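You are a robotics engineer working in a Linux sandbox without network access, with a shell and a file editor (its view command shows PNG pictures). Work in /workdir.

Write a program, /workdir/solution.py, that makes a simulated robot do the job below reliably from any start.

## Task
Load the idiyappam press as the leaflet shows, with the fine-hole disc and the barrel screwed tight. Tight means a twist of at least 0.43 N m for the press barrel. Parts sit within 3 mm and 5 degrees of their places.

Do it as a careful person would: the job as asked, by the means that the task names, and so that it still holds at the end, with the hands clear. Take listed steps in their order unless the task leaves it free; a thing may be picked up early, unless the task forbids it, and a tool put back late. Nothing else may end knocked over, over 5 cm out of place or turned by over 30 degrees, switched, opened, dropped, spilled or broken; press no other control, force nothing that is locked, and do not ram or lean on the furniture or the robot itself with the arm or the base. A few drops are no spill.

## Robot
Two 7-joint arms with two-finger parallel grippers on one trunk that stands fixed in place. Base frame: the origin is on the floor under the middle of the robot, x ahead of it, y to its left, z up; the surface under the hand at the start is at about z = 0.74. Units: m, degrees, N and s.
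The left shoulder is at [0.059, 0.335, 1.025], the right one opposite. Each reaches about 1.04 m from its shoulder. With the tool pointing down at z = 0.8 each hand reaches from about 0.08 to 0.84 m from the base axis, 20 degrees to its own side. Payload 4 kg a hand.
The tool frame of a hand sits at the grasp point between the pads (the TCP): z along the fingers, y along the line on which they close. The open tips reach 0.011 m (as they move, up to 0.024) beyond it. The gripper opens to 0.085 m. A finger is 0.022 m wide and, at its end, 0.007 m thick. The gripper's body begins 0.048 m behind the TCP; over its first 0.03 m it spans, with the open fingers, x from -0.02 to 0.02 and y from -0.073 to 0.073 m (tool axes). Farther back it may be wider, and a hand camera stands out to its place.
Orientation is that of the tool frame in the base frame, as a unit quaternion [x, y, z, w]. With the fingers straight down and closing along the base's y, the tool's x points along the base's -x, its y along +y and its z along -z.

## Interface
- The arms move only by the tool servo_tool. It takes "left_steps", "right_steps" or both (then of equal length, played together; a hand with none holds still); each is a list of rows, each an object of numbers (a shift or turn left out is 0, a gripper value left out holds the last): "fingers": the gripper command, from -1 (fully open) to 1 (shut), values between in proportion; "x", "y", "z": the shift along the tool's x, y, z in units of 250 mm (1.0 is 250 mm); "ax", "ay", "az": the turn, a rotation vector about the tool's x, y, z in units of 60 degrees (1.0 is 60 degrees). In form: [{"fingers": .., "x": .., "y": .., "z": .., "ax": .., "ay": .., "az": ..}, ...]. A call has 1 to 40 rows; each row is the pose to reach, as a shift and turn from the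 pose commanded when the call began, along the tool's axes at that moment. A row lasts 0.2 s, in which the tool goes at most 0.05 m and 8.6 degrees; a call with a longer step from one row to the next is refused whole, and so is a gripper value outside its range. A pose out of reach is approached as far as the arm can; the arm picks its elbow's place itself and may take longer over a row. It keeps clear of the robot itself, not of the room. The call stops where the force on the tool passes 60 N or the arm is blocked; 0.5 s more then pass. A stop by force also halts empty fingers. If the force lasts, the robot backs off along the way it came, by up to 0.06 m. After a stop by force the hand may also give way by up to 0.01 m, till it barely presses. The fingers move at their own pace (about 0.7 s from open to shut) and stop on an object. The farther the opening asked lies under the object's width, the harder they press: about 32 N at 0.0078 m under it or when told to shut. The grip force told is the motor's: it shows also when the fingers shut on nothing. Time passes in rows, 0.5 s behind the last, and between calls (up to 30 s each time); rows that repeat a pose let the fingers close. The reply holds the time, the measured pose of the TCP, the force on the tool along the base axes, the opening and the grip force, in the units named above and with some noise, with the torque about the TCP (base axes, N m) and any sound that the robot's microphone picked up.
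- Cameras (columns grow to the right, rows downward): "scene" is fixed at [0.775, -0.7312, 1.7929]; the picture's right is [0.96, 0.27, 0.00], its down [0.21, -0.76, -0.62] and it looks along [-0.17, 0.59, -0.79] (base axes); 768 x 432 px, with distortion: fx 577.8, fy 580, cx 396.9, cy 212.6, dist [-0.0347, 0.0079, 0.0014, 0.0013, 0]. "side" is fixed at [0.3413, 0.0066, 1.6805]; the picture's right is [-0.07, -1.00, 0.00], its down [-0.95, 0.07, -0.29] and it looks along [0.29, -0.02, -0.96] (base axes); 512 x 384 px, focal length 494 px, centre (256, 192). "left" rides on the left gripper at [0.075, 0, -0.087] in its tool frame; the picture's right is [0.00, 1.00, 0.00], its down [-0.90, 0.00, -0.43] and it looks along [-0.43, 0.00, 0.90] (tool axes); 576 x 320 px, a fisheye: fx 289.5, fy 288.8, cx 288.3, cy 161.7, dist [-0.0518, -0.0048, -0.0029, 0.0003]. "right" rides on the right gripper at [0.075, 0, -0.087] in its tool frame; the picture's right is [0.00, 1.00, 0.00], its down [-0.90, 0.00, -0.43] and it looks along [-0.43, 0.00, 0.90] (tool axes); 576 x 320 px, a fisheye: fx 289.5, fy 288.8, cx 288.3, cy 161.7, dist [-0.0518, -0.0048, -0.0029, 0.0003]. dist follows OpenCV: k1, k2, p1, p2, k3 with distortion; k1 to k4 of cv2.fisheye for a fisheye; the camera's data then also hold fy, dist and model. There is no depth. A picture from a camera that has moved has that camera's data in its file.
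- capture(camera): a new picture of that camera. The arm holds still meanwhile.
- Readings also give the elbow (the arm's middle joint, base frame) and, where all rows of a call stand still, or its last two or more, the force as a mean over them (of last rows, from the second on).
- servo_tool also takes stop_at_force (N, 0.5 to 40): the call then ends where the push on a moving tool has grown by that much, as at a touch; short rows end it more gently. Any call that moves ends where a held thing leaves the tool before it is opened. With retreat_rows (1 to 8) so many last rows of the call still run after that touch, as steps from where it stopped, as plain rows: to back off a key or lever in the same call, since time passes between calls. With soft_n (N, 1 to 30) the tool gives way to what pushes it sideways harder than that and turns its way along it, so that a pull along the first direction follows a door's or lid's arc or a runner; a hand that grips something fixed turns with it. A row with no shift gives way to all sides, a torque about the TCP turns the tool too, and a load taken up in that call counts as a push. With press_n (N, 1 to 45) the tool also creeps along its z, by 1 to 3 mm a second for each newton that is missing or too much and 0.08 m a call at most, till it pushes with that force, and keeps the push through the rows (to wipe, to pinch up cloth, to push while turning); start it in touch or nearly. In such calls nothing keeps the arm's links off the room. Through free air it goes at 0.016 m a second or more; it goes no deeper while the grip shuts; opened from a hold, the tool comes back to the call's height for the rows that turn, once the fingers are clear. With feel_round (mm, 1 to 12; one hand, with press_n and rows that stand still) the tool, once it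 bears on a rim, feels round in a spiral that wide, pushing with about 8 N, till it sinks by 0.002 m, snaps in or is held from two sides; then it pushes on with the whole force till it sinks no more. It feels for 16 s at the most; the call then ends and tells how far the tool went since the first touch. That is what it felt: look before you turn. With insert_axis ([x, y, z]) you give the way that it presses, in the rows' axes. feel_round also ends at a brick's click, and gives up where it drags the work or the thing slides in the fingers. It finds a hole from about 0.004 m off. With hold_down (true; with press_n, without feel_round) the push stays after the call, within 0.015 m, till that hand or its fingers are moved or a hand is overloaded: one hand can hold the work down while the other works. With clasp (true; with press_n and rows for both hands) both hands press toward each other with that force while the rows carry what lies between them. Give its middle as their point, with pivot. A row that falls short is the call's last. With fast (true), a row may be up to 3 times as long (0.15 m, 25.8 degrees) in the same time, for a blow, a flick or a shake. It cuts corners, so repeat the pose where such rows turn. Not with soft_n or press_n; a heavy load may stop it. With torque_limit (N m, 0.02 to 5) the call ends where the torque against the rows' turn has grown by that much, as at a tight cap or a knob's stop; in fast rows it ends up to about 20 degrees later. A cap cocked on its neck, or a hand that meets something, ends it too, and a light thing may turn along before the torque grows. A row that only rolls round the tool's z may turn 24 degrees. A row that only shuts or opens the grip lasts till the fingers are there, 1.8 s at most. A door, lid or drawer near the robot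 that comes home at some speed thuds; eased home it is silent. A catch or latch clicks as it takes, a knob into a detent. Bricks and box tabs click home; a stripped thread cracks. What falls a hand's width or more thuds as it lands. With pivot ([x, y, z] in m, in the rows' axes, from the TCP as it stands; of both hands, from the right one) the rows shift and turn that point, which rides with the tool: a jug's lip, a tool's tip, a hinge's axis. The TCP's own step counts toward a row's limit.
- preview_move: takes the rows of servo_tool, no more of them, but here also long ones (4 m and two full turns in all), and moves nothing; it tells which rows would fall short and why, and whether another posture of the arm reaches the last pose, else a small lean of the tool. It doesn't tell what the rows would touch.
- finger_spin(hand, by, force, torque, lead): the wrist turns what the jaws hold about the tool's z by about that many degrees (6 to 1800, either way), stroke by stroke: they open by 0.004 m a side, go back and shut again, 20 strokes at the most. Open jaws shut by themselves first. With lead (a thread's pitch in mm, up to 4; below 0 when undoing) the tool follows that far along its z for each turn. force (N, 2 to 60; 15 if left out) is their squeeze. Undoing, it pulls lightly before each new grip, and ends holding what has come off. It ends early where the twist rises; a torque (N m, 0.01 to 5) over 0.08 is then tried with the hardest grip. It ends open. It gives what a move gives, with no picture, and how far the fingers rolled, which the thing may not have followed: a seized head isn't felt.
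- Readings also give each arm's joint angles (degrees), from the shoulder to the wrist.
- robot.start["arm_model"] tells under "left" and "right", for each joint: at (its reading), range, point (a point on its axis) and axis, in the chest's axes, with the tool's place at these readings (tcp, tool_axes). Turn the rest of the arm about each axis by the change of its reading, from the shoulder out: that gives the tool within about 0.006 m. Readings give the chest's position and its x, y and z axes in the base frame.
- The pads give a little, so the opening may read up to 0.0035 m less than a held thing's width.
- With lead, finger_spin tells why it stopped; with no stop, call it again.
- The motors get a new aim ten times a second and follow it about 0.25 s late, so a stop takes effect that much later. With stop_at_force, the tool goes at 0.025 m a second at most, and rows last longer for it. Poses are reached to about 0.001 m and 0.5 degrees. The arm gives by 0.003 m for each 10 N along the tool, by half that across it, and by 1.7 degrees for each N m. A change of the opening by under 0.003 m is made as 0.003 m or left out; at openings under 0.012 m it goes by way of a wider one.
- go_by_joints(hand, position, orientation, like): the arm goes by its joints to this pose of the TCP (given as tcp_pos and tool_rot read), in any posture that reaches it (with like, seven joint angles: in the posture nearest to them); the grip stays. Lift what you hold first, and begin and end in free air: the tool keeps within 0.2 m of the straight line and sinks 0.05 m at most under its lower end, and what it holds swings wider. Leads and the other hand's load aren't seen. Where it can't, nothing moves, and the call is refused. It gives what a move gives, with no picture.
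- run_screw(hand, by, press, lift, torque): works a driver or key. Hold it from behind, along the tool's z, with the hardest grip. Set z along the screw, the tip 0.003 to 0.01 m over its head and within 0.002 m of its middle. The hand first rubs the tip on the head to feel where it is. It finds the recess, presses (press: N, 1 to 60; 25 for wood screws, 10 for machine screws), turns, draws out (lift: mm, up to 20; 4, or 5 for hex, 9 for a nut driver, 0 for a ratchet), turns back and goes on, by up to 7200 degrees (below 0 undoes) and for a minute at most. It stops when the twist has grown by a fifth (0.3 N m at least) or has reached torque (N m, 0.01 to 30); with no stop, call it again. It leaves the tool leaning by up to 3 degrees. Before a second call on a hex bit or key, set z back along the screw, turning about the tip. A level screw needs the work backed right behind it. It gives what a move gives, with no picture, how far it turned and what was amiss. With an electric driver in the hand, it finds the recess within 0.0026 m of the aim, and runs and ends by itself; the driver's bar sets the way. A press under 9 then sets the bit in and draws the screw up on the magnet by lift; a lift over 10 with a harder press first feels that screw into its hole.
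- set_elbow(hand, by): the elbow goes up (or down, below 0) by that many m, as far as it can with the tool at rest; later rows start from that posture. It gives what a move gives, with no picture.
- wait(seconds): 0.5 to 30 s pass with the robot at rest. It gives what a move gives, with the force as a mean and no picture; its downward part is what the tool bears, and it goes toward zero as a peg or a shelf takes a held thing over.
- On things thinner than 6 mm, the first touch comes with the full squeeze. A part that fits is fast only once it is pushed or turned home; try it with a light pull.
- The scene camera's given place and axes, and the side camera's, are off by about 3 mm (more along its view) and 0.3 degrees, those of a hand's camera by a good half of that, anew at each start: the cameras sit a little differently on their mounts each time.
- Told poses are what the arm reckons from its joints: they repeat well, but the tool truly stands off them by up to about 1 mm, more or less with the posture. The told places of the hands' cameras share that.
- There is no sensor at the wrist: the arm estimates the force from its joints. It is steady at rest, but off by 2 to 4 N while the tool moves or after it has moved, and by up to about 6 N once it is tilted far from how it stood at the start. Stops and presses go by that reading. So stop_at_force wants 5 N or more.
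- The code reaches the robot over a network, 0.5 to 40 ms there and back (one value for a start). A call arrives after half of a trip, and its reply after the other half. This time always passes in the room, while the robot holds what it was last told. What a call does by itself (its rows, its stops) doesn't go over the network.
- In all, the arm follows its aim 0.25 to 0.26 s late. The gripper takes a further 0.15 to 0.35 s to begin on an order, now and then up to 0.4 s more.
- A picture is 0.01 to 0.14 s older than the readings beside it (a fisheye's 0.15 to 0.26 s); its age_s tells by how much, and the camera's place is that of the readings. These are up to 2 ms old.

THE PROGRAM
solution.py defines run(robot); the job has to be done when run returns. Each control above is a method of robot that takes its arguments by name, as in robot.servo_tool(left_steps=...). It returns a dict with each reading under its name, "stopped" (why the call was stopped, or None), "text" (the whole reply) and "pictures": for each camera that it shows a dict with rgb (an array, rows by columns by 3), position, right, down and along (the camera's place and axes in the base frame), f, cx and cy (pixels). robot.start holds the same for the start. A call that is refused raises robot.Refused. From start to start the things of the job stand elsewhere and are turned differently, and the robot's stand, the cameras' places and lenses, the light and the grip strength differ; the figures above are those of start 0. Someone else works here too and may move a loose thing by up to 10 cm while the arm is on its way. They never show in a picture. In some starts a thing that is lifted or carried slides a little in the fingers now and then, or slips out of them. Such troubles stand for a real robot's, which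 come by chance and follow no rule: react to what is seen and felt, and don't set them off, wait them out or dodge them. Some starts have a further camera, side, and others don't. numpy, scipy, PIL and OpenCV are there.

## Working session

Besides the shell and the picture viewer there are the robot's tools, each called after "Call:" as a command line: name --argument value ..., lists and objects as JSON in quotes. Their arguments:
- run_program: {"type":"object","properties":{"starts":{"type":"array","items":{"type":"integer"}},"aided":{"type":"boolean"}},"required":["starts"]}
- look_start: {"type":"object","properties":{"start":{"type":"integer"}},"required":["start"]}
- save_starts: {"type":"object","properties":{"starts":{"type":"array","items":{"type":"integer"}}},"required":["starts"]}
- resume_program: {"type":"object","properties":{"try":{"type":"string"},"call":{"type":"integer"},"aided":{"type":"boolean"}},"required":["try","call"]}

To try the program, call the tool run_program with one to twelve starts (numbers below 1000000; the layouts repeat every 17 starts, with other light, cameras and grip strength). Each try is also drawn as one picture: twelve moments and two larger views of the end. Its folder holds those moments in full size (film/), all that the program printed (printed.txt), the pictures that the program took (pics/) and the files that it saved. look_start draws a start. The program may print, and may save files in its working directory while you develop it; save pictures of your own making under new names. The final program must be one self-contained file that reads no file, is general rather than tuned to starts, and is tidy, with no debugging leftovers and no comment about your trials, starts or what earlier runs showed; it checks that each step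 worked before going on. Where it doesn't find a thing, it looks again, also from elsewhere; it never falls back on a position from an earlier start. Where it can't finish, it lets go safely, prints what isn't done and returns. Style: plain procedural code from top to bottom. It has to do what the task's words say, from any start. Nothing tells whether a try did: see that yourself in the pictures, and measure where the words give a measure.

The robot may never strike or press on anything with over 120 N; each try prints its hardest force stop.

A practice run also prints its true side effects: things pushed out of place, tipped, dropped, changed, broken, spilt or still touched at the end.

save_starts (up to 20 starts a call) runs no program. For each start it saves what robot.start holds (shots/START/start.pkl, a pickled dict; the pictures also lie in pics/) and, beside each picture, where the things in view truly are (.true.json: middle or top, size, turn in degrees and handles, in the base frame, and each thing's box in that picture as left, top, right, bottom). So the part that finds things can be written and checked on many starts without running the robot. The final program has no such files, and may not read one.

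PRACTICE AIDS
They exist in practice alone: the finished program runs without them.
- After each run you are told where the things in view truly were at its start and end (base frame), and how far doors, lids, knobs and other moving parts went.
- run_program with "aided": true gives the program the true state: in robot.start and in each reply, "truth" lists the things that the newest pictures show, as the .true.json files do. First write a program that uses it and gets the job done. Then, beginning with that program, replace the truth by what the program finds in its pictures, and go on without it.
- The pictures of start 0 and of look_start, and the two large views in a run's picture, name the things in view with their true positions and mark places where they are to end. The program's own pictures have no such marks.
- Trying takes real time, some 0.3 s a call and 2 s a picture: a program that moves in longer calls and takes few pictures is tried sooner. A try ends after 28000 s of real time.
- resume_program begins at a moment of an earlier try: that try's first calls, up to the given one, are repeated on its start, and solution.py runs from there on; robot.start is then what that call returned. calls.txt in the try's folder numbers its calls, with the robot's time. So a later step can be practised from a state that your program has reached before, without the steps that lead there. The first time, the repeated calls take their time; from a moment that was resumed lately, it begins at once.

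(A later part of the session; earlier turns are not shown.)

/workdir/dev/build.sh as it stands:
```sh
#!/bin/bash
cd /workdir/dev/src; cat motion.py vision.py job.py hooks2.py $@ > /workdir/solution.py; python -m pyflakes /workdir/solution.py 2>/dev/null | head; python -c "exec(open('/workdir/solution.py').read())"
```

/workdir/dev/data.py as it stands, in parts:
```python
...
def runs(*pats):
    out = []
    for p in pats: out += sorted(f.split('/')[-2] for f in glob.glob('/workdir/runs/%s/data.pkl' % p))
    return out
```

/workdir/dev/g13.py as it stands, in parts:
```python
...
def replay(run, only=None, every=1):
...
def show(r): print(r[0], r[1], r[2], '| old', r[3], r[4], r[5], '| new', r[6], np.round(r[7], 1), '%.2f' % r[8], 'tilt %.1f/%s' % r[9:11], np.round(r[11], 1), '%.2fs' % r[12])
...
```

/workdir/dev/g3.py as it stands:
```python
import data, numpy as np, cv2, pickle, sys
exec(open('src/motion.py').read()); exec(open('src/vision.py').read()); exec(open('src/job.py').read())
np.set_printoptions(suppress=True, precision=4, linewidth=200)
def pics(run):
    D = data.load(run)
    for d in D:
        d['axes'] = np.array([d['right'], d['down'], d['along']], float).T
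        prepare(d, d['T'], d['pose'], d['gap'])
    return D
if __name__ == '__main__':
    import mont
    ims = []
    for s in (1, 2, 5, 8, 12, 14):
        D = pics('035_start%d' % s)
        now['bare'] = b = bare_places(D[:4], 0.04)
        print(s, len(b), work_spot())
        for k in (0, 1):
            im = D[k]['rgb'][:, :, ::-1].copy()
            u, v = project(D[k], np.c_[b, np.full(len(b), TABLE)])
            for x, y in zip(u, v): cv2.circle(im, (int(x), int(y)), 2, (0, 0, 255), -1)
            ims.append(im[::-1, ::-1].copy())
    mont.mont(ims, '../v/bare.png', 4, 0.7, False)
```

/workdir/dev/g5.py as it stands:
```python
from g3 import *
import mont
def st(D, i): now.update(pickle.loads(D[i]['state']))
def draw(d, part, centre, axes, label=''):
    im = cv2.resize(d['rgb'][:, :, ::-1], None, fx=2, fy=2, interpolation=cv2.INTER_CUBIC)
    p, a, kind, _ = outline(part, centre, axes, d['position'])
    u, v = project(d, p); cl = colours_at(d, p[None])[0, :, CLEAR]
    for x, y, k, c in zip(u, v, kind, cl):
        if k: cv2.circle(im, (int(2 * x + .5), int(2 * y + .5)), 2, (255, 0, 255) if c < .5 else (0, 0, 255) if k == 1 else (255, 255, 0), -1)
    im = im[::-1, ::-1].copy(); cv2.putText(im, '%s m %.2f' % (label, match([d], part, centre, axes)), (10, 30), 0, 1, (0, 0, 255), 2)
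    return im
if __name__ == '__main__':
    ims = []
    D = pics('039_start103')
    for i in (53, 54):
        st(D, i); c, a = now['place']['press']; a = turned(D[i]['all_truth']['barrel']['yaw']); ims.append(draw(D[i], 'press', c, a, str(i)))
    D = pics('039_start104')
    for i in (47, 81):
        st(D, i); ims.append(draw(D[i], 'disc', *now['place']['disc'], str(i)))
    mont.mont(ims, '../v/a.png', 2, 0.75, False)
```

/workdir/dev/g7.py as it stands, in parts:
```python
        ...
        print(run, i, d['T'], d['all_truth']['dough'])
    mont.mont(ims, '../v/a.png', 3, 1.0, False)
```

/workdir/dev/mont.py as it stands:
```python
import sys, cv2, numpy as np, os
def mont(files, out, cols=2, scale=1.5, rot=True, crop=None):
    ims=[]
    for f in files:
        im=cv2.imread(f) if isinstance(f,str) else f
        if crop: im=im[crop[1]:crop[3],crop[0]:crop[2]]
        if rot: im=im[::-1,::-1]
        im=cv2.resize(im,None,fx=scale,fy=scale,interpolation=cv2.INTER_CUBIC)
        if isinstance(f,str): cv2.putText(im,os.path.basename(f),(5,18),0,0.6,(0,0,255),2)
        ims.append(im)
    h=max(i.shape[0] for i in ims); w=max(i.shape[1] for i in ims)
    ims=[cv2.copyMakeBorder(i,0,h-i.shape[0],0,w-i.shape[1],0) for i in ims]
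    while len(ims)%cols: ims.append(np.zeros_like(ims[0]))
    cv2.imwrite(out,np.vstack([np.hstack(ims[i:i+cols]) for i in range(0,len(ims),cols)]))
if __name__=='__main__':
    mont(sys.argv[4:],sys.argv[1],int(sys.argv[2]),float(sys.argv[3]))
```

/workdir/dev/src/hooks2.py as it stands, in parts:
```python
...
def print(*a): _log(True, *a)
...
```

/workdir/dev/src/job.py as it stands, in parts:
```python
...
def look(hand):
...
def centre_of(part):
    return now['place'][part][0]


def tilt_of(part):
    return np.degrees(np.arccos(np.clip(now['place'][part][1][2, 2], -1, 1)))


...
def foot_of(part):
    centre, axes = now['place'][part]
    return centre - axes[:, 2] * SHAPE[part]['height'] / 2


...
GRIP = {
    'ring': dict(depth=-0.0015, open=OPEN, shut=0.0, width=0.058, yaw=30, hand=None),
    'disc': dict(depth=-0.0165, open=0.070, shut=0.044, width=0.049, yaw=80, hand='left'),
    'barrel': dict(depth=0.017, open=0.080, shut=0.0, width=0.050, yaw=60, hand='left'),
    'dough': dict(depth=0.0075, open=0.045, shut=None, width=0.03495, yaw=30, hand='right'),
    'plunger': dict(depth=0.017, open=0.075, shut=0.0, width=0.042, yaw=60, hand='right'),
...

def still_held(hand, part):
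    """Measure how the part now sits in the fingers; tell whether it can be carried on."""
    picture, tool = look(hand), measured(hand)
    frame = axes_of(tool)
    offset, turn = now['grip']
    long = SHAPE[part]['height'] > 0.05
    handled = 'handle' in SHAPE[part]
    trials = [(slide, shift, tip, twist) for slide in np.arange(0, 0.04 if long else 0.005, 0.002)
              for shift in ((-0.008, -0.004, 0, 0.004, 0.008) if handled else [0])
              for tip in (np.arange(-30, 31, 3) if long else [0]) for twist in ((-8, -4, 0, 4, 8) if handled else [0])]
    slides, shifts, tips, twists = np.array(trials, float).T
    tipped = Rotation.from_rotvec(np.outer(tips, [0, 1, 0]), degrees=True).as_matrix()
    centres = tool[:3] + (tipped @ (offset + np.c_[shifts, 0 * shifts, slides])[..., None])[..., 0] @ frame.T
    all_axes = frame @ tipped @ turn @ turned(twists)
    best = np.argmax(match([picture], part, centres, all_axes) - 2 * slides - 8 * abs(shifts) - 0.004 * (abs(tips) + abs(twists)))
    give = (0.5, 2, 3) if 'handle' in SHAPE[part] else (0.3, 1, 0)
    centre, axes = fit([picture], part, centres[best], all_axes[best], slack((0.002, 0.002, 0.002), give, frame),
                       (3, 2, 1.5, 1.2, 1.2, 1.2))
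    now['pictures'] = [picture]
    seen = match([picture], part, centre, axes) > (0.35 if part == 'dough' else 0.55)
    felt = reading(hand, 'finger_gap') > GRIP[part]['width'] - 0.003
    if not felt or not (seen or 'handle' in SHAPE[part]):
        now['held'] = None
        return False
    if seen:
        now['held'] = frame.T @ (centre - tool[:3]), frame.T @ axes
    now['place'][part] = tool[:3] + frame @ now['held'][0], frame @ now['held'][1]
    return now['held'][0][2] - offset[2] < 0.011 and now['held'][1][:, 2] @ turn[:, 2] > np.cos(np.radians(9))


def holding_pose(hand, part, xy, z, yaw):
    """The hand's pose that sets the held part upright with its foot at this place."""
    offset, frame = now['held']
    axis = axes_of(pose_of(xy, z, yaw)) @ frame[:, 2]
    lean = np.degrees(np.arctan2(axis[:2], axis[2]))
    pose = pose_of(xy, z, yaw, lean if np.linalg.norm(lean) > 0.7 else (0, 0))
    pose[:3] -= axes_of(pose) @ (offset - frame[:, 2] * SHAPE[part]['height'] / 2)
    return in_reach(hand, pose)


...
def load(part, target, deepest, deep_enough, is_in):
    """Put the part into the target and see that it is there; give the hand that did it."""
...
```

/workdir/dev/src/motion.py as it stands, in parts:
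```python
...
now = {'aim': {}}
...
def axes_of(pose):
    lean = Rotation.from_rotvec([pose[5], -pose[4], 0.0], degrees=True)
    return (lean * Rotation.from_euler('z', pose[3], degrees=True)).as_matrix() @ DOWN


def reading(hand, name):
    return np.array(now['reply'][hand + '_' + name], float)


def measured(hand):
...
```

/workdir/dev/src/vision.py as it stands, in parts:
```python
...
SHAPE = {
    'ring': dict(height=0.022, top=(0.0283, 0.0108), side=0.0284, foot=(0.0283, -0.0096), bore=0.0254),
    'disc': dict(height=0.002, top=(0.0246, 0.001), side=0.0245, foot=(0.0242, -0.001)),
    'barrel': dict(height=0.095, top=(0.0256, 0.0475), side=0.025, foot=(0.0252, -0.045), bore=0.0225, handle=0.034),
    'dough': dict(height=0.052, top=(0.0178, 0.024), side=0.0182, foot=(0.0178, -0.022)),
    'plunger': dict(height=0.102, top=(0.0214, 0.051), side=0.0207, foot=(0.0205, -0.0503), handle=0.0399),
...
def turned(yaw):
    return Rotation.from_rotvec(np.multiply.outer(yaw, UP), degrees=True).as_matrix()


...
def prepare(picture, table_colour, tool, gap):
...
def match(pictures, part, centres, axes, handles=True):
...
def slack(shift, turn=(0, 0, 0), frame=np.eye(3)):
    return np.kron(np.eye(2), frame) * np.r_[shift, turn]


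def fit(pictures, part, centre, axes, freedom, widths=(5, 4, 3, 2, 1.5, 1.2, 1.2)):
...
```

View /workdir/v/a.png

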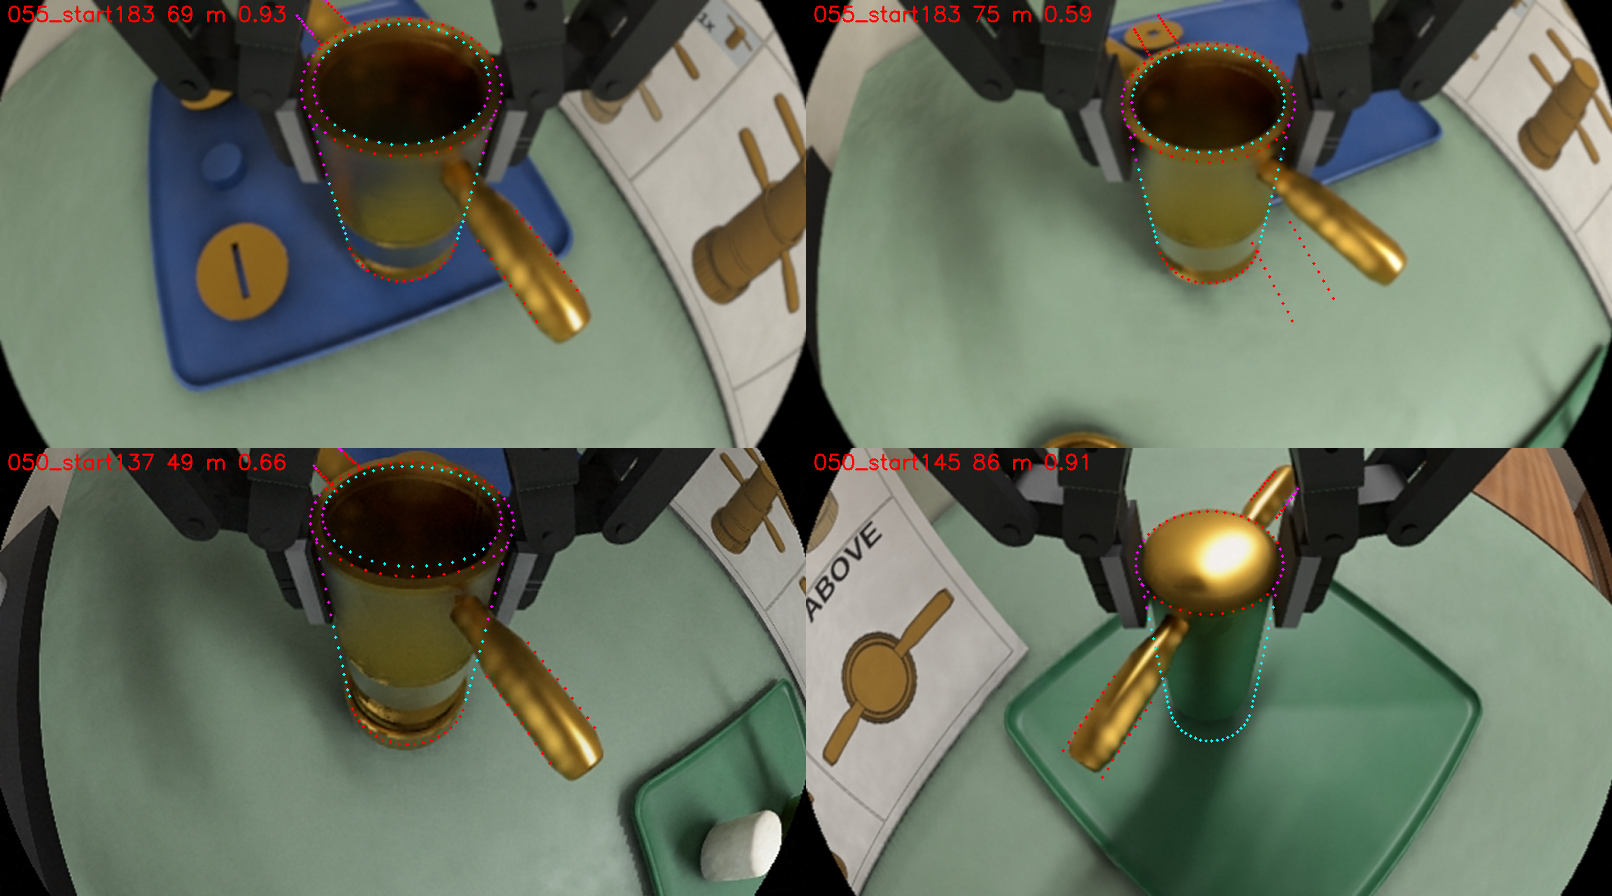

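```bash
cd /workdir/dev; python - <<'E'
s=open('/workdir/dev/src/job.py').read()
old=s[s.index("def still_held(hand, part):"):s.index("def holding_pose(")]
new='''def likeliest_hold(picture, part, tool):
    """Of the ways in which the part may have slid, tipped and turned in the fingers, the one that the picture shows."""
    frame, (offset, turn) = axes_of(tool), now['grip']
    long, handled = SHAPE[part]['height'] > 0.05, 'handle' in SHAPE[part]
    slides, shifts, tips = (values.ravel() for values in np.meshgrid(
        np.arange(0, 0.04 if long else 0.005, 0.002), np.arange(-3, 4) * 0.003 if handled else [0.0],
        np.arange(-30, 31, 3) if long else [0]))
    tipped = Rotation.from_rotvec(np.outer(tips, [0, 1, 0]), degrees=True).as_matrix()
    centres = tool[:3] + (tipped @ (offset + np.c_[shifts, 0 * shifts, slides])[..., None])[..., 0] @ frame.T
    axes = frame @ tipped @ turn
    cost = 2 * slides + 10 * abs(shifts) + 0.004 * abs(tips)
    kept = np.argsort(3 * cost - match([picture], part, centres, axes, handles=False))[:250]
    kept, twists = (values.ravel() for values in np.meshgrid(kept, np.arange(-28, 29, 4) if handled else [0]))
    axes = axes[kept] @ turned(twists)
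    best = np.argmax(match([picture], part, centres[kept], axes) - cost[kept] - 0.004 * abs(twists))
    return centres[kept[best]], axes[best]


def still_held(hand, part):
    """Measure how the part now sits in the fingers; tell whether it can be carried on."""
    picture, tool = look(hand), measured(hand)
    frame, (offset, turn) = axes_of(tool), now['grip']
    give = slack((0.002, 0.002, 0.002), (0.5, 2, 3) if 'handle' in SHAPE[part] else (0.3, 1, 0), frame)
    centre, axes = fit([picture], part, *likeliest_hold(picture, part, tool), give, (3, 2, 1.5, 1.2, 1.2, 1.2))
    now['pictures'] = [picture]
    seen = match([picture], part, centre, axes) > (0.35 if part == 'dough' else 0.55)
    felt = reading(hand, 'finger_gap') > GRIP[part]['width'] - 0.003
    if not felt or not (seen or 'handle' in SHAPE[part]):
        now['held'] = None
        return False
    if seen:
        now['held'] = frame.T @ (centre - tool[:3]), frame.T @ axes
    now['place'][part] = tool[:3] + frame @ now['held'][0], frame @ now['held'][1]
    return now['held'][0][2] - offset[2] < 0.011 and now['held'][1][:, 2] @ turn[:, 2] > np.cos(np.radians(9))


'''
s=s.replace(old,new)
open('/workdir/dev/src/job.py','w').write(s)
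E
python g13.py; sed -i 's/3 \* cost - match/1 * cost - match/' src/job.py; python g13.py
```

```text
050_start137 49 barrel | old True [-2.8 -5.6  1.1] 0.66 | new True [-2.2 -5.   0.9] 0.88 tilt 2.8/0 [ 3.9 -0.6 28.9] 1.51s
050_start137 69 barrel | old True [-0.8 -3.2  0.9] 0.86 | new True [-1.  -3.9  1.4] 0.92 tilt 1.8/0 [ 4.  -0.9 29.3] 1.04s
051_start149 53 barrel | old False [ 5.1  7.1 -3.6] 0.91 | new False [ 5.1  7.1 -3.6] 0.91 tilt 6.0/0 [-5.5  0.2 57.6] 1.13s
055_start183 46 barrel | old False [-6.6 -9.1  7.3] 0.65 | new False [-1.3  1.2 -0.8] 0.93 tilt 0.8/1 [-10.9   1.8  52.9] 1.10s
055_start183 47 barrel | old True [-2.1 -1.8  1.7] 0.79 | new True [-0.6  1.2 -1.6] 0.94 tilt 5.3/5 [-10.8   1.9  53.4] 1.52s
055_start183 48 barrel | old True [-2.6 -2.   2.9] 0.79 | new True [-1.3  0.5 -0.9] 0.95 tilt 2.9/3 [-10.7   1.8  53.2] 1.82s
055_start183 70 barrel | old True [-4.9 -8.   6.4] 0.61 | new False [-1.8  0.7  0.1] 0.94 tilt 2.8/3 [-5.4  1.5 45.6] 0.96s
055_start183 71 barrel | old True [-4.9 -9.2  5.8] 0.59 | new False [-0.8  0.9  0.2] 0.94 tilt 4.7/4 [-5.6  1.3 45.8] 1.30s
055_start183 75 barrel | old True [-5.7 -8.6  5.6] 0.62 | new False [-1.   1.7 -0.9] 0.94 tilt 4.8/4 [-6.4  1.  47.1] 1.03s
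055_start183 79 barrel | old True [-6.  -8.8  5.5] 0.61 | new False [-1.4  0.7 -0. ] 0.92 tilt 5.1/4 [-5.6  1.3 46. ] 1.30s
055_start183 80 barrel | old False [ -6.3 -10.5   5.5] 0.66 | new False [ -6.3 -10.6   3.6] 0.80 tilt 2.1/4 [ 5.8  0.1 39.9] 1.26s
055_start183 93 barrel | old False [ -7.9 -13.2   7.4] 0.65 | new False [ -8.1 -13.8   8.3] 0.64 tilt 3.5/5 [ 8.8  0.2 35.1] 1.31s
055_start183 99 barrel | old False [ -7.4 -11.7   6. ] 0.76 | new False [ -7.4 -11.7   6. ] 0.76 tilt 2.6/4 [ 8.7  0.3 40.5] 1.13s
055_start183 104 barrel | old False [-1.3 -2.3  3.6] 0.81 | new False [-0.7  0.3 -0.5] 0.89 tilt 3.5/5 [ 1.2  1.2 52.9] 1.02s
050_start141 86 plunger | old True [-2.3  2.4 -0.7] 0.72 | new True [-2.3  2.4 -0.7] 0.72 tilt 5.1/0 [ 3.1 -0.  34.4] 0.94s
050_start141 88 plunger | old True [-3.4  3.  -0.4] 0.73 | new True [-3.4  3.  -0.4] 0.73 tilt 5.5/0 [ 4.2  0.1 33.7] 1.00s
050_start141 89 plunger | old True [ 0.   0.5 -1.5] 0.76 | new True [ 0.   0.5 -1.5] 0.76 tilt 6.0/6 [ 0.3  0.6 34.7] 1.11s
050_start145 84 plunger | old False [-6.7  9.6  6.7] 0.89 | new False [-0.5 -0.6 -0.6] 0.95 tilt 2.5/1 [-9.2  0.3 56.5] 1.05s
050_start145 85 plunger | old True [-4.5  8.1  4. ] 0.91 | new True [-4.5  8.1  4. ] 0.91 tilt 1.2/5 [-0.2  0.5 51. ] 0.74s
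050_start145 86 plunger | old True [-5.   7.3  4.2] 0.91 | new True [-5.   7.3  4.2] 0.91 tilt 0.0/3 [-0.1  0.5 51. ] 0.81s
050_start145 87 plunger | old True [-4.1  7.9  4.4] 0.92 | new True [-4.1  7.9  4.4] 0.92 tilt 0.2/3 [-0.3  0.6 51.1] 0.92s
052_start160 94 plunger | old False [ 1.1 -5.6 -5.3] 0.93 | new False [ 1.2 -5.7 -5. ] 0.94 tilt 5.1/1 [-4.   0.8 63. ] 0.98s
055_start188 80 plunger | old False [-2.   3.5 -0.8] 0.94 | new False [-2.   3.5 -0.8] 0.94 tilt 1.3/0 [ 0.7  0.1 55.1] 1.30s
050_start137 49 barrel | old True [-2.8 -5.6  1.1] 0.66 | new True [-2.2 -5.   0.9] 0.88 tilt 2.8/0 [ 3.9 -0.6 28.9] 1.46s
050_start137 69 barrel | old True [-0.8 -3.2  0.9] 0.86 | new True [-1.  -3.9  1.4] 0.92 tilt 1.8/0 [ 4.  -0.9 29.3] 1.33s
051_start149 53 barrel | old False [ 5.1  7.1 -3.6] 0.91 | new False [ 5.1  7.1 -3.6] 0.91 tilt 6.0/0 [-5.5  0.2 57.6] 1.63s
055_start183 46 barrel | old False [-6.6 -9.1  7.3] 0.65 | new False [-1.3  1.2 -0.8] 0.93 tilt 0.8/1 [-10.9   1.8  52.9] 1.32s
055_start183 47 barrel | old True [-2.1 -1.8  1.7] 0.79 | new True [-0.6  1.2 -1.6] 0.94 tilt 5.3/5 [-10.8   1.9  53.4] 1.03s
055_start183 48 barrel | old True [-2.6 -2.   2.9] 0.79 | new True [-1.3  0.5 -0.9] 0.95 tilt 2.9/3 [-10.7   1.8  53.2] 1.30s
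055_start183 70 barrel | old True [-4.9 -8.   6.4] 0.61 | new False [-1.8  0.7  0.1] 0.94 tilt 2.8/3 [-5.4  1.5 45.6] 1.22s
055_start183 71 barrel | old True [-4.9 -9.2  5.8] 0.59 | new False [-0.8  0.9  0.2] 0.94 tilt 4.7/4 [-5.6  1.3 45.8] 1.36s
055_start183 75 barrel | old True [-5.7 -8.6  5.6] 0.62 | new False [-1.   1.7 -0.9] 0.94 tilt 4.8/4 [-6.4  1.  47.1] 1.67s
055_start183 79 barrel | old True [-6.  -8.8  5.5] 0.61 | new False [-1.4  0.7 -0. ] 0.92 tilt 5.1/4 [-5.6  1.3 46. ] 1.13s
055_start183 80 barrel | old False [ -6.3 -10.5   5.5] 0.66 | new False [ -6.3 -10.6   3.6] 0.80 tilt 2.1/4 [ 5.8  0.1 39.9] 1.31s
055_start183 93 barrel | old False [ -7.9 -13.2   7.4] 0.65 | new False [ -8.1 -13.8   8.3] 0.64 tilt 3.5/5 [ 8.8  0.2 35.1] 1.23s
055_start183 99 barrel | old False [ -7.4 -11.7   6. ] 0.76 | new False [ -7.4 -11.7   6. ] 0.76 tilt 2.6/4 [ 8.7  0.3 40.5] 1.25s
055_start183 104 barrel | old False [-1.3 -2.3  3.6] 0.81 | new False [-0.7  0.3 -0.5] 0.89 tilt 3.5/5 [ 1.2  1.2 52.9] 1.57s
050_start141 86 plunger | old True [-2.3  2.4 -0.7] 0.72 | new True [-2.3  2.4 -0.7] 0.72 tilt 5.1/0 [ 3.1 -0.  34.4] 1.03s
050_start141 88 plunger | old True [-3.4  3.  -0.4] 0.73 | new True [-3.4  3.  -0.4] 0.73 tilt 5.5/0 [ 4.2  0.1 33.7] 0.90s
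050_start141 89 plunger | old True [ 0.   0.5 -1.5] 0.76 | new True [ 0.   0.5 -1.5] 0.76 tilt 6.0/6 [ 0.3  0.6 34.7] 1.15s
050_start145 84 plunger | old False [-6.7  9.6  6.7] 0.89 | new False [-0.5 -0.6 -0.6] 0.95 tilt 2.5/1 [-9.2  0.3 56.5] 1.12s
050_start145 85 plunger | old True [-4.5  8.1  4. ] 0.91 | new True [-4.5  8.1  4. ] 0.91 tilt 1.2/5 [-0.2  0.5 51. ] 1.05s
050_start145 86 plunger | old True [-5.   7.3  4.2] 0.91 | new True [-5.   7.3  4.2] 0.91 tilt 0.0/3 [-0.1  0.5 51. ] 1.25s
050_start145 87 plunger | old True [-4.1  7.9  4.4] 0.92 | new True [-4.1  7.9  4.4] 0.92 tilt 0.2/3 [-0.3  0.6 51.1] 1.24s
052_start160 94 plunger | old False [ 1.1 -5.6 -5.3] 0.93 | new False [ 1.2 -5.7 -5. ] 0.94 tilt 5.1/1 [-4.   0.8 63. ] 1.04s
055_start188 80 plunger | old False [-2.   3.5 -0.8] 0.94 | new False [-2.   3.5 -0.8] 0.94 tilt 1.3/0 [ 0.7  0.1 55.1] 0.93s
```

```bash
cd /workdir/dev; cat > g15.py <<'E'
from g13 import *
R = []
for run in data.runs(*sys.argv[1:]):
    R += replay(run, None, 3)
for part in ('barrel', 'plunger'):
    P = [r for r in R if r[2] == part]
    old = np.array([np.linalg.norm(r[4]) for r in P]); new = np.array([np.linalg.norm(r[7]) for r in P])
    print(part, len(P), 'old', np.percentile(old, (50, 90, 98, 100)), 'new', np.percentile(new, (50, 90, 98, 100)))
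    for r, o, n in zip(P, old, new):
        if n > o + 1 or (r[3] == 'True') != r[6] and r[0] != '055_start183': show(r)
E
(python g15.py '052_*' '050_*' > ../v/o1.txt &  python g15.py '054_*' '055_*' > ../v/o2.txt; wait); cat ../v/o1.txt ../v/o2.txt
```

```text
barrel 130 old [1.4018 2.2305 2.8012 3.4191] new [1.3828 2.1747 2.7997 4.2082]
plunger 109 old [1.6432 2.4104 2.9756 9.7944] new [1.6378 2.3883 2.9671 9.8004]
barrel 144 old [ 1.4472  2.99   14.0515 18.129 ] new [ 1.4284  2.2127 13.6827 19.2124]
055_start183 95 barrel | old False [ -8.4 -14.1   7.7] 0.67 | new False [ -8.6 -14.8   8.7] 0.65 tilt 3.9/5 [ 9.6 -0.2 34.5] 1.04s
055_start192 51 barrel | old True [-0.5 -1.5  1. ] 0.63 | new True [-1.9 -4.2  2.4] 0.72 tilt 2.0/0 [ 3.6 -0.5 29. ] 1.39s
plunger 103 old [1.6031 2.9687 4.7322 5.2326] new [1.6561 3.0148 4.7115 5.2629]
054_start180 90 plunger | old True [ 0.   0.7 -1.3] 0.76 | new True [ 0.7 -0.3 -3.3] 0.62 tilt 3.3/0 [ 0.4 -0.2 33.5] 1.04s
055_start191 92 plunger | old True [-0.3 -0.8 -0.6] 0.73 | new True [ 1.1 -1.7 -1.7] 0.74 tilt 1.1/0 [-1.2 -1.  34.8] 0.84s
```

```bash
cd /workdir/dev; cat > g14.py <<'E'
from g13 import *
ims = []
for run, i in (('055_start192', 51), ('054_start180', 90), ('055_start191', 92), ('050_start137', 69)):
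    r = replay(run, [i])[0]; show(r)
    d = still_held.__globals__['look']('x'); c, a = now['place'][r[2]]
    print(d['tag'])
    ims.append(draw(d, r[2], c, a, '%s %d' % (run, i)))
mont.mont(ims, '../v/a.png', 2, 0.6, False)
E
python g14.py
```

```text
055_start192 51 barrel | old True [-0.5 -1.5  1. ] 0.63 | new True [-1.9 -4.2  2.4] 0.72 tilt 2.0/0 [ 3.6 -0.5 29. ] 1.25s
still_held<still_held<foot_seen_below<insert
054_start180 90 plunger | old True [ 0.   0.7 -1.3] 0.76 | new True [ 0.7 -0.3 -3.3] 0.62 tilt 3.3/0 [ 0.4 -0.2 33.5] 1.51s
still_held<still_held<shift_held<carry
055_start191 92 plunger | old True [-0.3 -0.8 -0.6] 0.73 | new True [ 1.1 -1.7 -1.7] 0.74 tilt 1.1/0 [-1.2 -1.  34.8] 0.79s
still_held<still_held<shift_held<carry
050_start137 69 barrel | old True [-0.8 -3.2  0.9] 0.86 | new True [-1.  -3.9  1.4] 0.92 tilt 1.8/0 [ 4.  -0.9 29.3] 1.26s
still_held<still_held<insert<load
```

View /workdir/v/a.png

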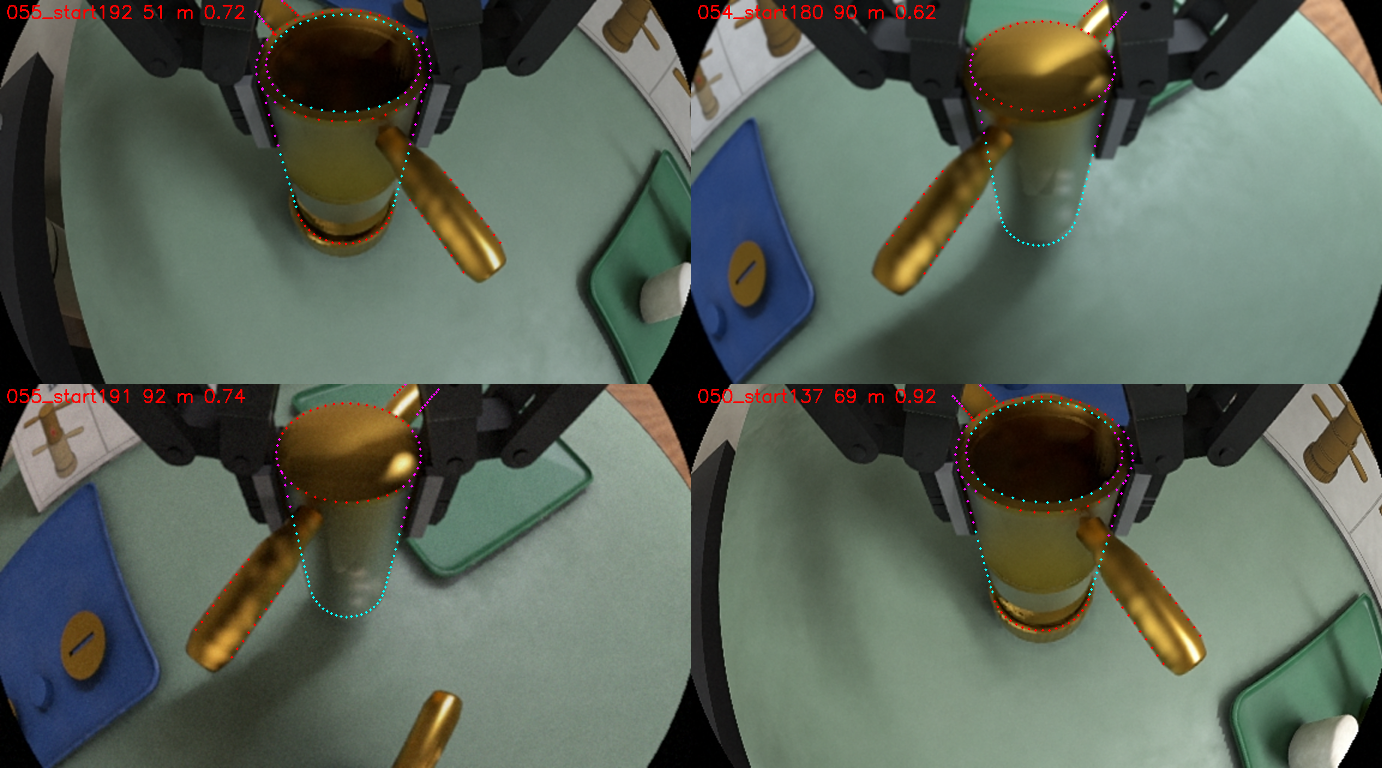

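```bash
cd /workdir/dev; python - <<'E'
s=open('/workdir/dev/src/job.py').read()
s=s.replace("1 * cost - match","cost - match")
old=s[s.index("    centre, axes = fit([picture], part, *likeliest_hold"):s.index("    felt = reading(hand")]
new='''    starts = (tool[:3] + frame @ now['held'][0], frame @ now['held'][1]), likeliest_hold(picture, part, tool)
    fits = [fit([picture], part, *start, give, (3, 2, 1.5, 1.2, 1.2, 1.2)) for start in starts]
    scores = [match([picture], part, *place) for place in fits]
    centre, axes = fits[int(scores[1] > scores[0] + 0.04)]
    now['pictures'] = [picture]
    seen = max(scores) > (0.35 if part == 'dough' else 0.55)
'''
s=s.replace(old,new)
open('/workdir/dev/src/job.py','w').write(s)
E
grep -n "still_held(" src/job.py; python g13.py | cut -c1-150 | awk 'NR%2==0';  (python g15.py '052_*' '050_*' > ../v/o1.txt &  python g15.py '054_*' '055_*' > ../v/o2.txt; wait); cat ../v/o1.txt ../v/o2.txt
```

```text
391:    return still_held(hand, part)
412:def still_held(hand, part):
466:        if not still_held(hand, part):
584:        if not still_held(hand, part):
592:    still_held(hand, part)
050_start137 69 barrel | old True [-0.8 -3.2  0.9] 0.86 | new True [-1.  -3.9  1.4] 0.92 tilt 1.8/0 [ 4.  -0.9 29.3] 0.72s
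055_start183 46 barrel | old False [-6.6 -9.1  7.3] 0.65 | new False [-1.3  1.2 -0.8] 0.93 tilt 0.8/1 [-10.9   1.8  52.9] 1.37s
055_start183 48 barrel | old True [-2.6 -2.   2.9] 0.79 | new True [-1.3  0.5 -0.9] 0.95 tilt 2.9/3 [-10.7   1.8  53.2] 1.02s
055_start183 71 barrel | old True [-4.9 -9.2  5.8] 0.59 | new False [-0.8  0.9  0.2] 0.94 tilt 4.7/4 [-5.6  1.3 45.8] 1.91s
055_start183 79 barrel | old True [-6.  -8.8  5.5] 0.61 | new False [-1.4  0.7 -0. ] 0.92 tilt 5.1/4 [-5.6  1.3 46. ] 0.73s
055_start183 93 barrel | old False [ -7.9 -13.2   7.4] 0.65 | new False [ -8.1 -13.8   8.3] 0.64 tilt 3.5/5 [ 8.8  0.2 35.1] 0.68s
055_start183 104 barrel | old False [-1.3 -2.3  3.6] 0.81 | new False [-0.7  0.3 -0.5] 0.89 tilt 3.5/5 [ 1.2  1.2 52.9] 0.72s
050_start141 88 plunger | old True [-3.4  3.  -0.4] 0.73 | new True [-0.4  1.  -1.1] 0.74 tilt 0.6/0 [ 0.7  0.6 34.5] 0.48s
050_start145 84 plunger | old False [-6.7  9.6  6.7] 0.89 | new False [-0.5 -0.6 -0.6] 0.95 tilt 2.5/1 [-9.2  0.3 56.5] 0.56s
050_start145 86 plunger | old True [-5.   7.3  4.2] 0.91 | new True [-3.4  4.6  2.3] 0.94 tilt 1.5/3 [-3.1  0.4 53.1] 0.53s
052_start160 94 plunger | old False [ 1.1 -5.6 -5.3] 0.93 | new False [ 1.2 -5.7 -5. ] 0.94 tilt 5.1/1 [-4.   0.8 63. ] 0.53s
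barrel 130 old [1.4018 2.2305 2.8012 3.4191] new [1.4114 2.2167 2.7886 4.2082]
plunger 109 old [1.6432 2.4104 2.9756 9.7944] new [1.6242 2.3422 2.9737 6.1517]
barrel 144 old [ 1.4472  2.99   14.0515 18.129 ] new [ 1.409   2.2437 14.0586 19.2124]
055_start183 95 barrel | old False [ -8.4 -14.1   7.7] 0.67 | new False [ -8.6 -14.8   8.7] 0.65 tilt 3.9/5 [ 9.6 -0.2 34.5] 1.17s
055_start192 51 barrel | old True [-0.5 -1.5  1. ] 0.63 | new True [-1.9 -4.2  2.4] 0.72 tilt 2.0/0 [ 3.6 -0.5 29. ] 1.17s
plunger 103 old [1.6031 2.9687 4.7322 5.2326] new [1.5715 2.8777 4.374  4.9483]
```

```bash
cd /workdir/dev; cat > g16.py <<'E'
# sequential replay of still_held (held estimate carried on)
from g5 import *
import re
pat = re.compile(r'HELD (\d+) (\w+) (\w+) \[.*?\] err \[(.*?)\] foot err \[(.*?)\] yaw err (\S+) tilt ([\d.]+)/(\d+) m (\S+) off \[(.*?)\]')
R = []
for run in data.runs(*sys.argv[1:]):
    D = data.load(run); held = None; grip = None
    for m in map(pat.match, open('/workdir/runs/%s/full.txt' % run)):
        if not m: continue
        i, part = int(m.group(1)), m.group(2); d = D[i]
        if 'foot_seen' in d['tag']: continue
        d['axes'] = np.array([d['right'], d['down'], d['along']], float).T
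        prepare(d, d['T'], d['pose'], d['gap']); st(D, i)
        if grip is not None and held and np.allclose(grip, now['grip'][0]): now['held'] = held
        grip = now['grip'][0]
        G = still_held.__globals__
        G['look'] = lambda hand: d; G['measured'] = lambda hand: d['pose']; G['reading'] = lambda hand, name: d['gap']
        ok = still_held(d['hand'], part); held = now['held']
        t = d['all_truth'][part]
        if 'bring_over' in d['tag'] and 'carry' not in d['tag']:
            R.append((run, i, part, np.r_[np.array(m.group(5).split(), float), float(m.group(4).split()[2]), float(m.group(7))], np.r_[(foot_of(part) - t['centre'])[:2] * 1000, (centre_of(part)[2] - t['centre'][2]) * 1000, tilt_of(part)], ok))
for part in ('disc', 'barrel', 'dough', 'plunger'):
    P = [r for r in R if r[2] == part and r[0] != '055_start183']
    for k, n in ((3, 'old'), (4, 'new')):
        e = np.array([r[k] for r in P])
        print(part, n, len(P), 'xy', np.percentile(np.linalg.norm(e[:, :2], axis=1), (50, 90, 100)).round(2), 'mean', e.mean(0).round(2), 'sd', e.std(0).round(2))
print([r[:3] for r in R if not r[5]])
E
(python g16.py '054_*' > ../v/o1.txt &  python g16.py '055_*' > ../v/o2.txt; wait); cat ../v/o1.txt ../v/o2.txt
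```

```text
disc old 24 xy [1.16 1.69 2.02] mean [-0.28  0.45 -1.38  0.5 ] sd [0.78 0.7  0.82 0.22]
disc new 24 xy [1.3  1.86 2.29] mean [-0.22  0.82 -1.96  1.34] sd [0.79 0.69 0.91 0.45]
barrel old 24 xy [0.99 1.74 2.36] mean [-0.08  0.18 -0.2   0.5 ] sd [0.73 0.85 0.87 0.18]
barrel new 24 xy [0.98 1.73 2.44] mean [-0.12  0.12  0.02  0.53] sd [0.79 0.84 0.81 0.18]
dough old 24 xy [0.93 1.78 3.18] mean [-0.4  -0.19 -0.71  1.33] sd [1.02 0.51 0.81 1.44]
dough new 24 xy [0.92 1.75 3.22] mean [-0.4  -0.24 -0.44  1.31] sd [1.02 0.52 0.89 0.72]
plunger old 24 xy [0.8  1.36 1.9 ] mean [-0.05 -0.43 -1.35  0.52] sd [0.74 0.43 0.54 0.24]
plunger new 24 xy [0.8  1.35 2.08] mean [-0.11 -0.39 -1.42  0.43] sd [0.75 0.45 0.5  0.22]
[]
disc old 22 xy [1.02 1.72 2.11] mean [ 0.25  0.5  -1.6   0.55] sd [0.63 0.81 1.41 0.24]
disc new 22 xy [1.2  2.07 2.47] mean [ 0.32  0.84 -2.15  1.36] sd [0.63 0.76 1.33 0.3 ]
barrel old 22 xy [1.   1.65 2.19] mean [ 0.35  0.1  -0.27  0.46] sd [0.8  0.78 1.19 0.18]
barrel new 22 xy [1.03 1.74 2.23] mean [ 0.33  0.08 -0.18  0.48] sd [0.84 0.79 1.23 0.19]
dough old 22 xy [0.67 1.74 2.13] mean [ 0.15 -0.02 -1.38  0.58] sd [0.68 0.76 1.23 0.66]
dough new 22 xy [0.7  1.59 2.21] mean [ 0.14 -0.11 -1.    1.17] sd [0.65 0.77 1.17 0.76]
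plunger old 22 xy [0.59 1.96 2.5 ] mean [ 0.01 -0.12 -1.9   0.45] sd [0.83 0.61 1.26 0.27]
plunger new 22 xy [0.62 1.58 1.82] mean [ 0.04 -0.13 -1.91  0.41] sd [0.59 0.61 1.23 0.26]
[('055_start183', 78, 'barrel'), ('055_start183', 79, 'barrel'), ('055_start183', 91, 'barrel'), ('055_start183', 92, 'barrel'), ('055_start183', 104, 'barrel')]
```

```bash
cd /workdir/dev; sed -i "s/starts = (tool\[:3\] + frame @ now\['held'\]\[0\], frame @ now\['held'\]\[1\]), likeliest_hold/starts = (tool[:3] + frame @ offset, frame @ turn), likeliest_hold/" src/job.py; grep -n "starts = " src/job.py; (python g16.py '054_*' > ../v/o1.txt &  python g16.py '055_*' > ../v/o2.txt; wait); cat ../v/o1.txt ../v/o2.txt | grep -v old; python g13.py | cut -c1-150 | awk 'NR%2==1'; ./build.sh; cp src/job.py src/job_056.py
```

```text
417:    starts = (tool[:3] + frame @ offset, frame @ turn), likeliest_hold(picture, part, tool)
disc new 24 xy [1.18 1.72 2.07] mean [-0.3   0.43 -1.34  0.47] sd [0.78 0.71 0.86 0.22]
barrel new 24 xy [0.99 1.66 2.34] mean [-0.12  0.14 -0.05  0.5 ] sd [0.73 0.83 0.87 0.18]
dough new 24 xy [0.93 1.84 3.25] mean [-0.43 -0.16 -0.82  0.99] sd [1.04 0.52 0.7  1.04]
plunger new 24 xy [0.79 1.44 1.96] mean [-0.13 -0.41 -1.42  0.42] sd [0.75 0.46 0.5  0.21]
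[]
disc new 22 xy [0.96 1.72 2.09] mean [ 0.24  0.47 -1.53  0.49] sd [0.63 0.77 1.33 0.23]
barrel new 22 xy [1.02 1.65 2.22] mean [ 0.34  0.09 -0.23  0.46] sd [0.81 0.8  1.2  0.18]
dough new 22 xy [0.68 1.73 2.12] mean [ 0.12 -0.02 -1.31  0.59] sd [0.67 0.76 1.22 0.65]
plunger new 22 xy [0.55 1.69 2.  ] mean [ 0.06 -0.13 -1.94  0.34] sd [0.66 0.6  1.26 0.27]
[('055_start183', 78, 'barrel'), ('055_start183', 79, 'barrel'), ('055_start183', 91, 'barrel'), ('055_start183', 92, 'barrel'), ('055_start183', 104, 'barrel')]
050_start137 49 barrel | old True [-2.8 -5.6  1.1] 0.66 | new True [-2.2 -5.   0.9] 0.88 tilt 2.8/0 [ 3.9 -0.6 28.9] 1.42s
051_start149 53 barrel | old False [ 5.1  7.1 -3.6] 0.91 | new False [ 5.1  7.1 -3.6] 0.91 tilt 6.0/0 [-5.5  0.2 57.6] 1.32s
055_start183 47 barrel | old True [-2.1 -1.8  1.7] 0.79 | new True [-0.6  1.2 -1.6] 0.94 tilt 5.3/5 [-10.8   1.9  53.4] 0.87s
055_start183 70 barrel | old True [-4.9 -8.   6.4] 0.61 | new False [-1.8  0.7  0.1] 0.94 tilt 2.8/3 [-5.4  1.5 45.6] 1.48s
055_start183 75 barrel | old True [-5.7 -8.6  5.6] 0.62 | new False [-1.   1.7 -0.9] 0.94 tilt 4.8/4 [-6.4  1.  47.1] 1.05s
055_start183 80 barrel | old False [ -6.3 -10.5   5.5] 0.66 | new False [ -6.3 -10.6   3.6] 0.80 tilt 2.1/4 [ 5.8  0.1 39.9] 1.37s
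055_start183 99 barrel | old False [ -7.4 -11.7   6. ] 0.76 | new False [ -7.4 -11.7   6. ] 0.76 tilt 2.6/4 [ 8.7  0.3 40.5] 1.38s
050_start141 86 plunger | old True [-2.3  2.4 -0.7] 0.72 | new True [-2.3  2.4 -0.7] 0.72 tilt 5.1/0 [ 3.1 -0.  34.4] 0.74s
050_start141 89 plunger | old True [ 0.   0.5 -1.5] 0.76 | new True [ 0.   0.5 -1.5] 0.76 tilt 6.0/6 [ 0.3  0.6 34.7] 0.71s
050_start145 85 plunger | old True [-4.5  8.1  4. ] 0.91 | new True [-4.5  8.1  4. ] 0.91 tilt 1.2/5 [-0.2  0.5 51. ] 0.61s
050_start145 87 plunger | old True [-4.1  7.9  4.4] 0.92 | new True [-4.1  7.9  4.4] 0.92 tilt 0.2/3 [-0.3  0.6 51.1] 0.44s
055_start188 80 plunger | old False [-2.   3.5 -0.8] 0.94 | new False [-2.   3.5 -0.8] 0.94 tilt 1.3/0 [ 0.7  0.1 55.1] 0.84s
```

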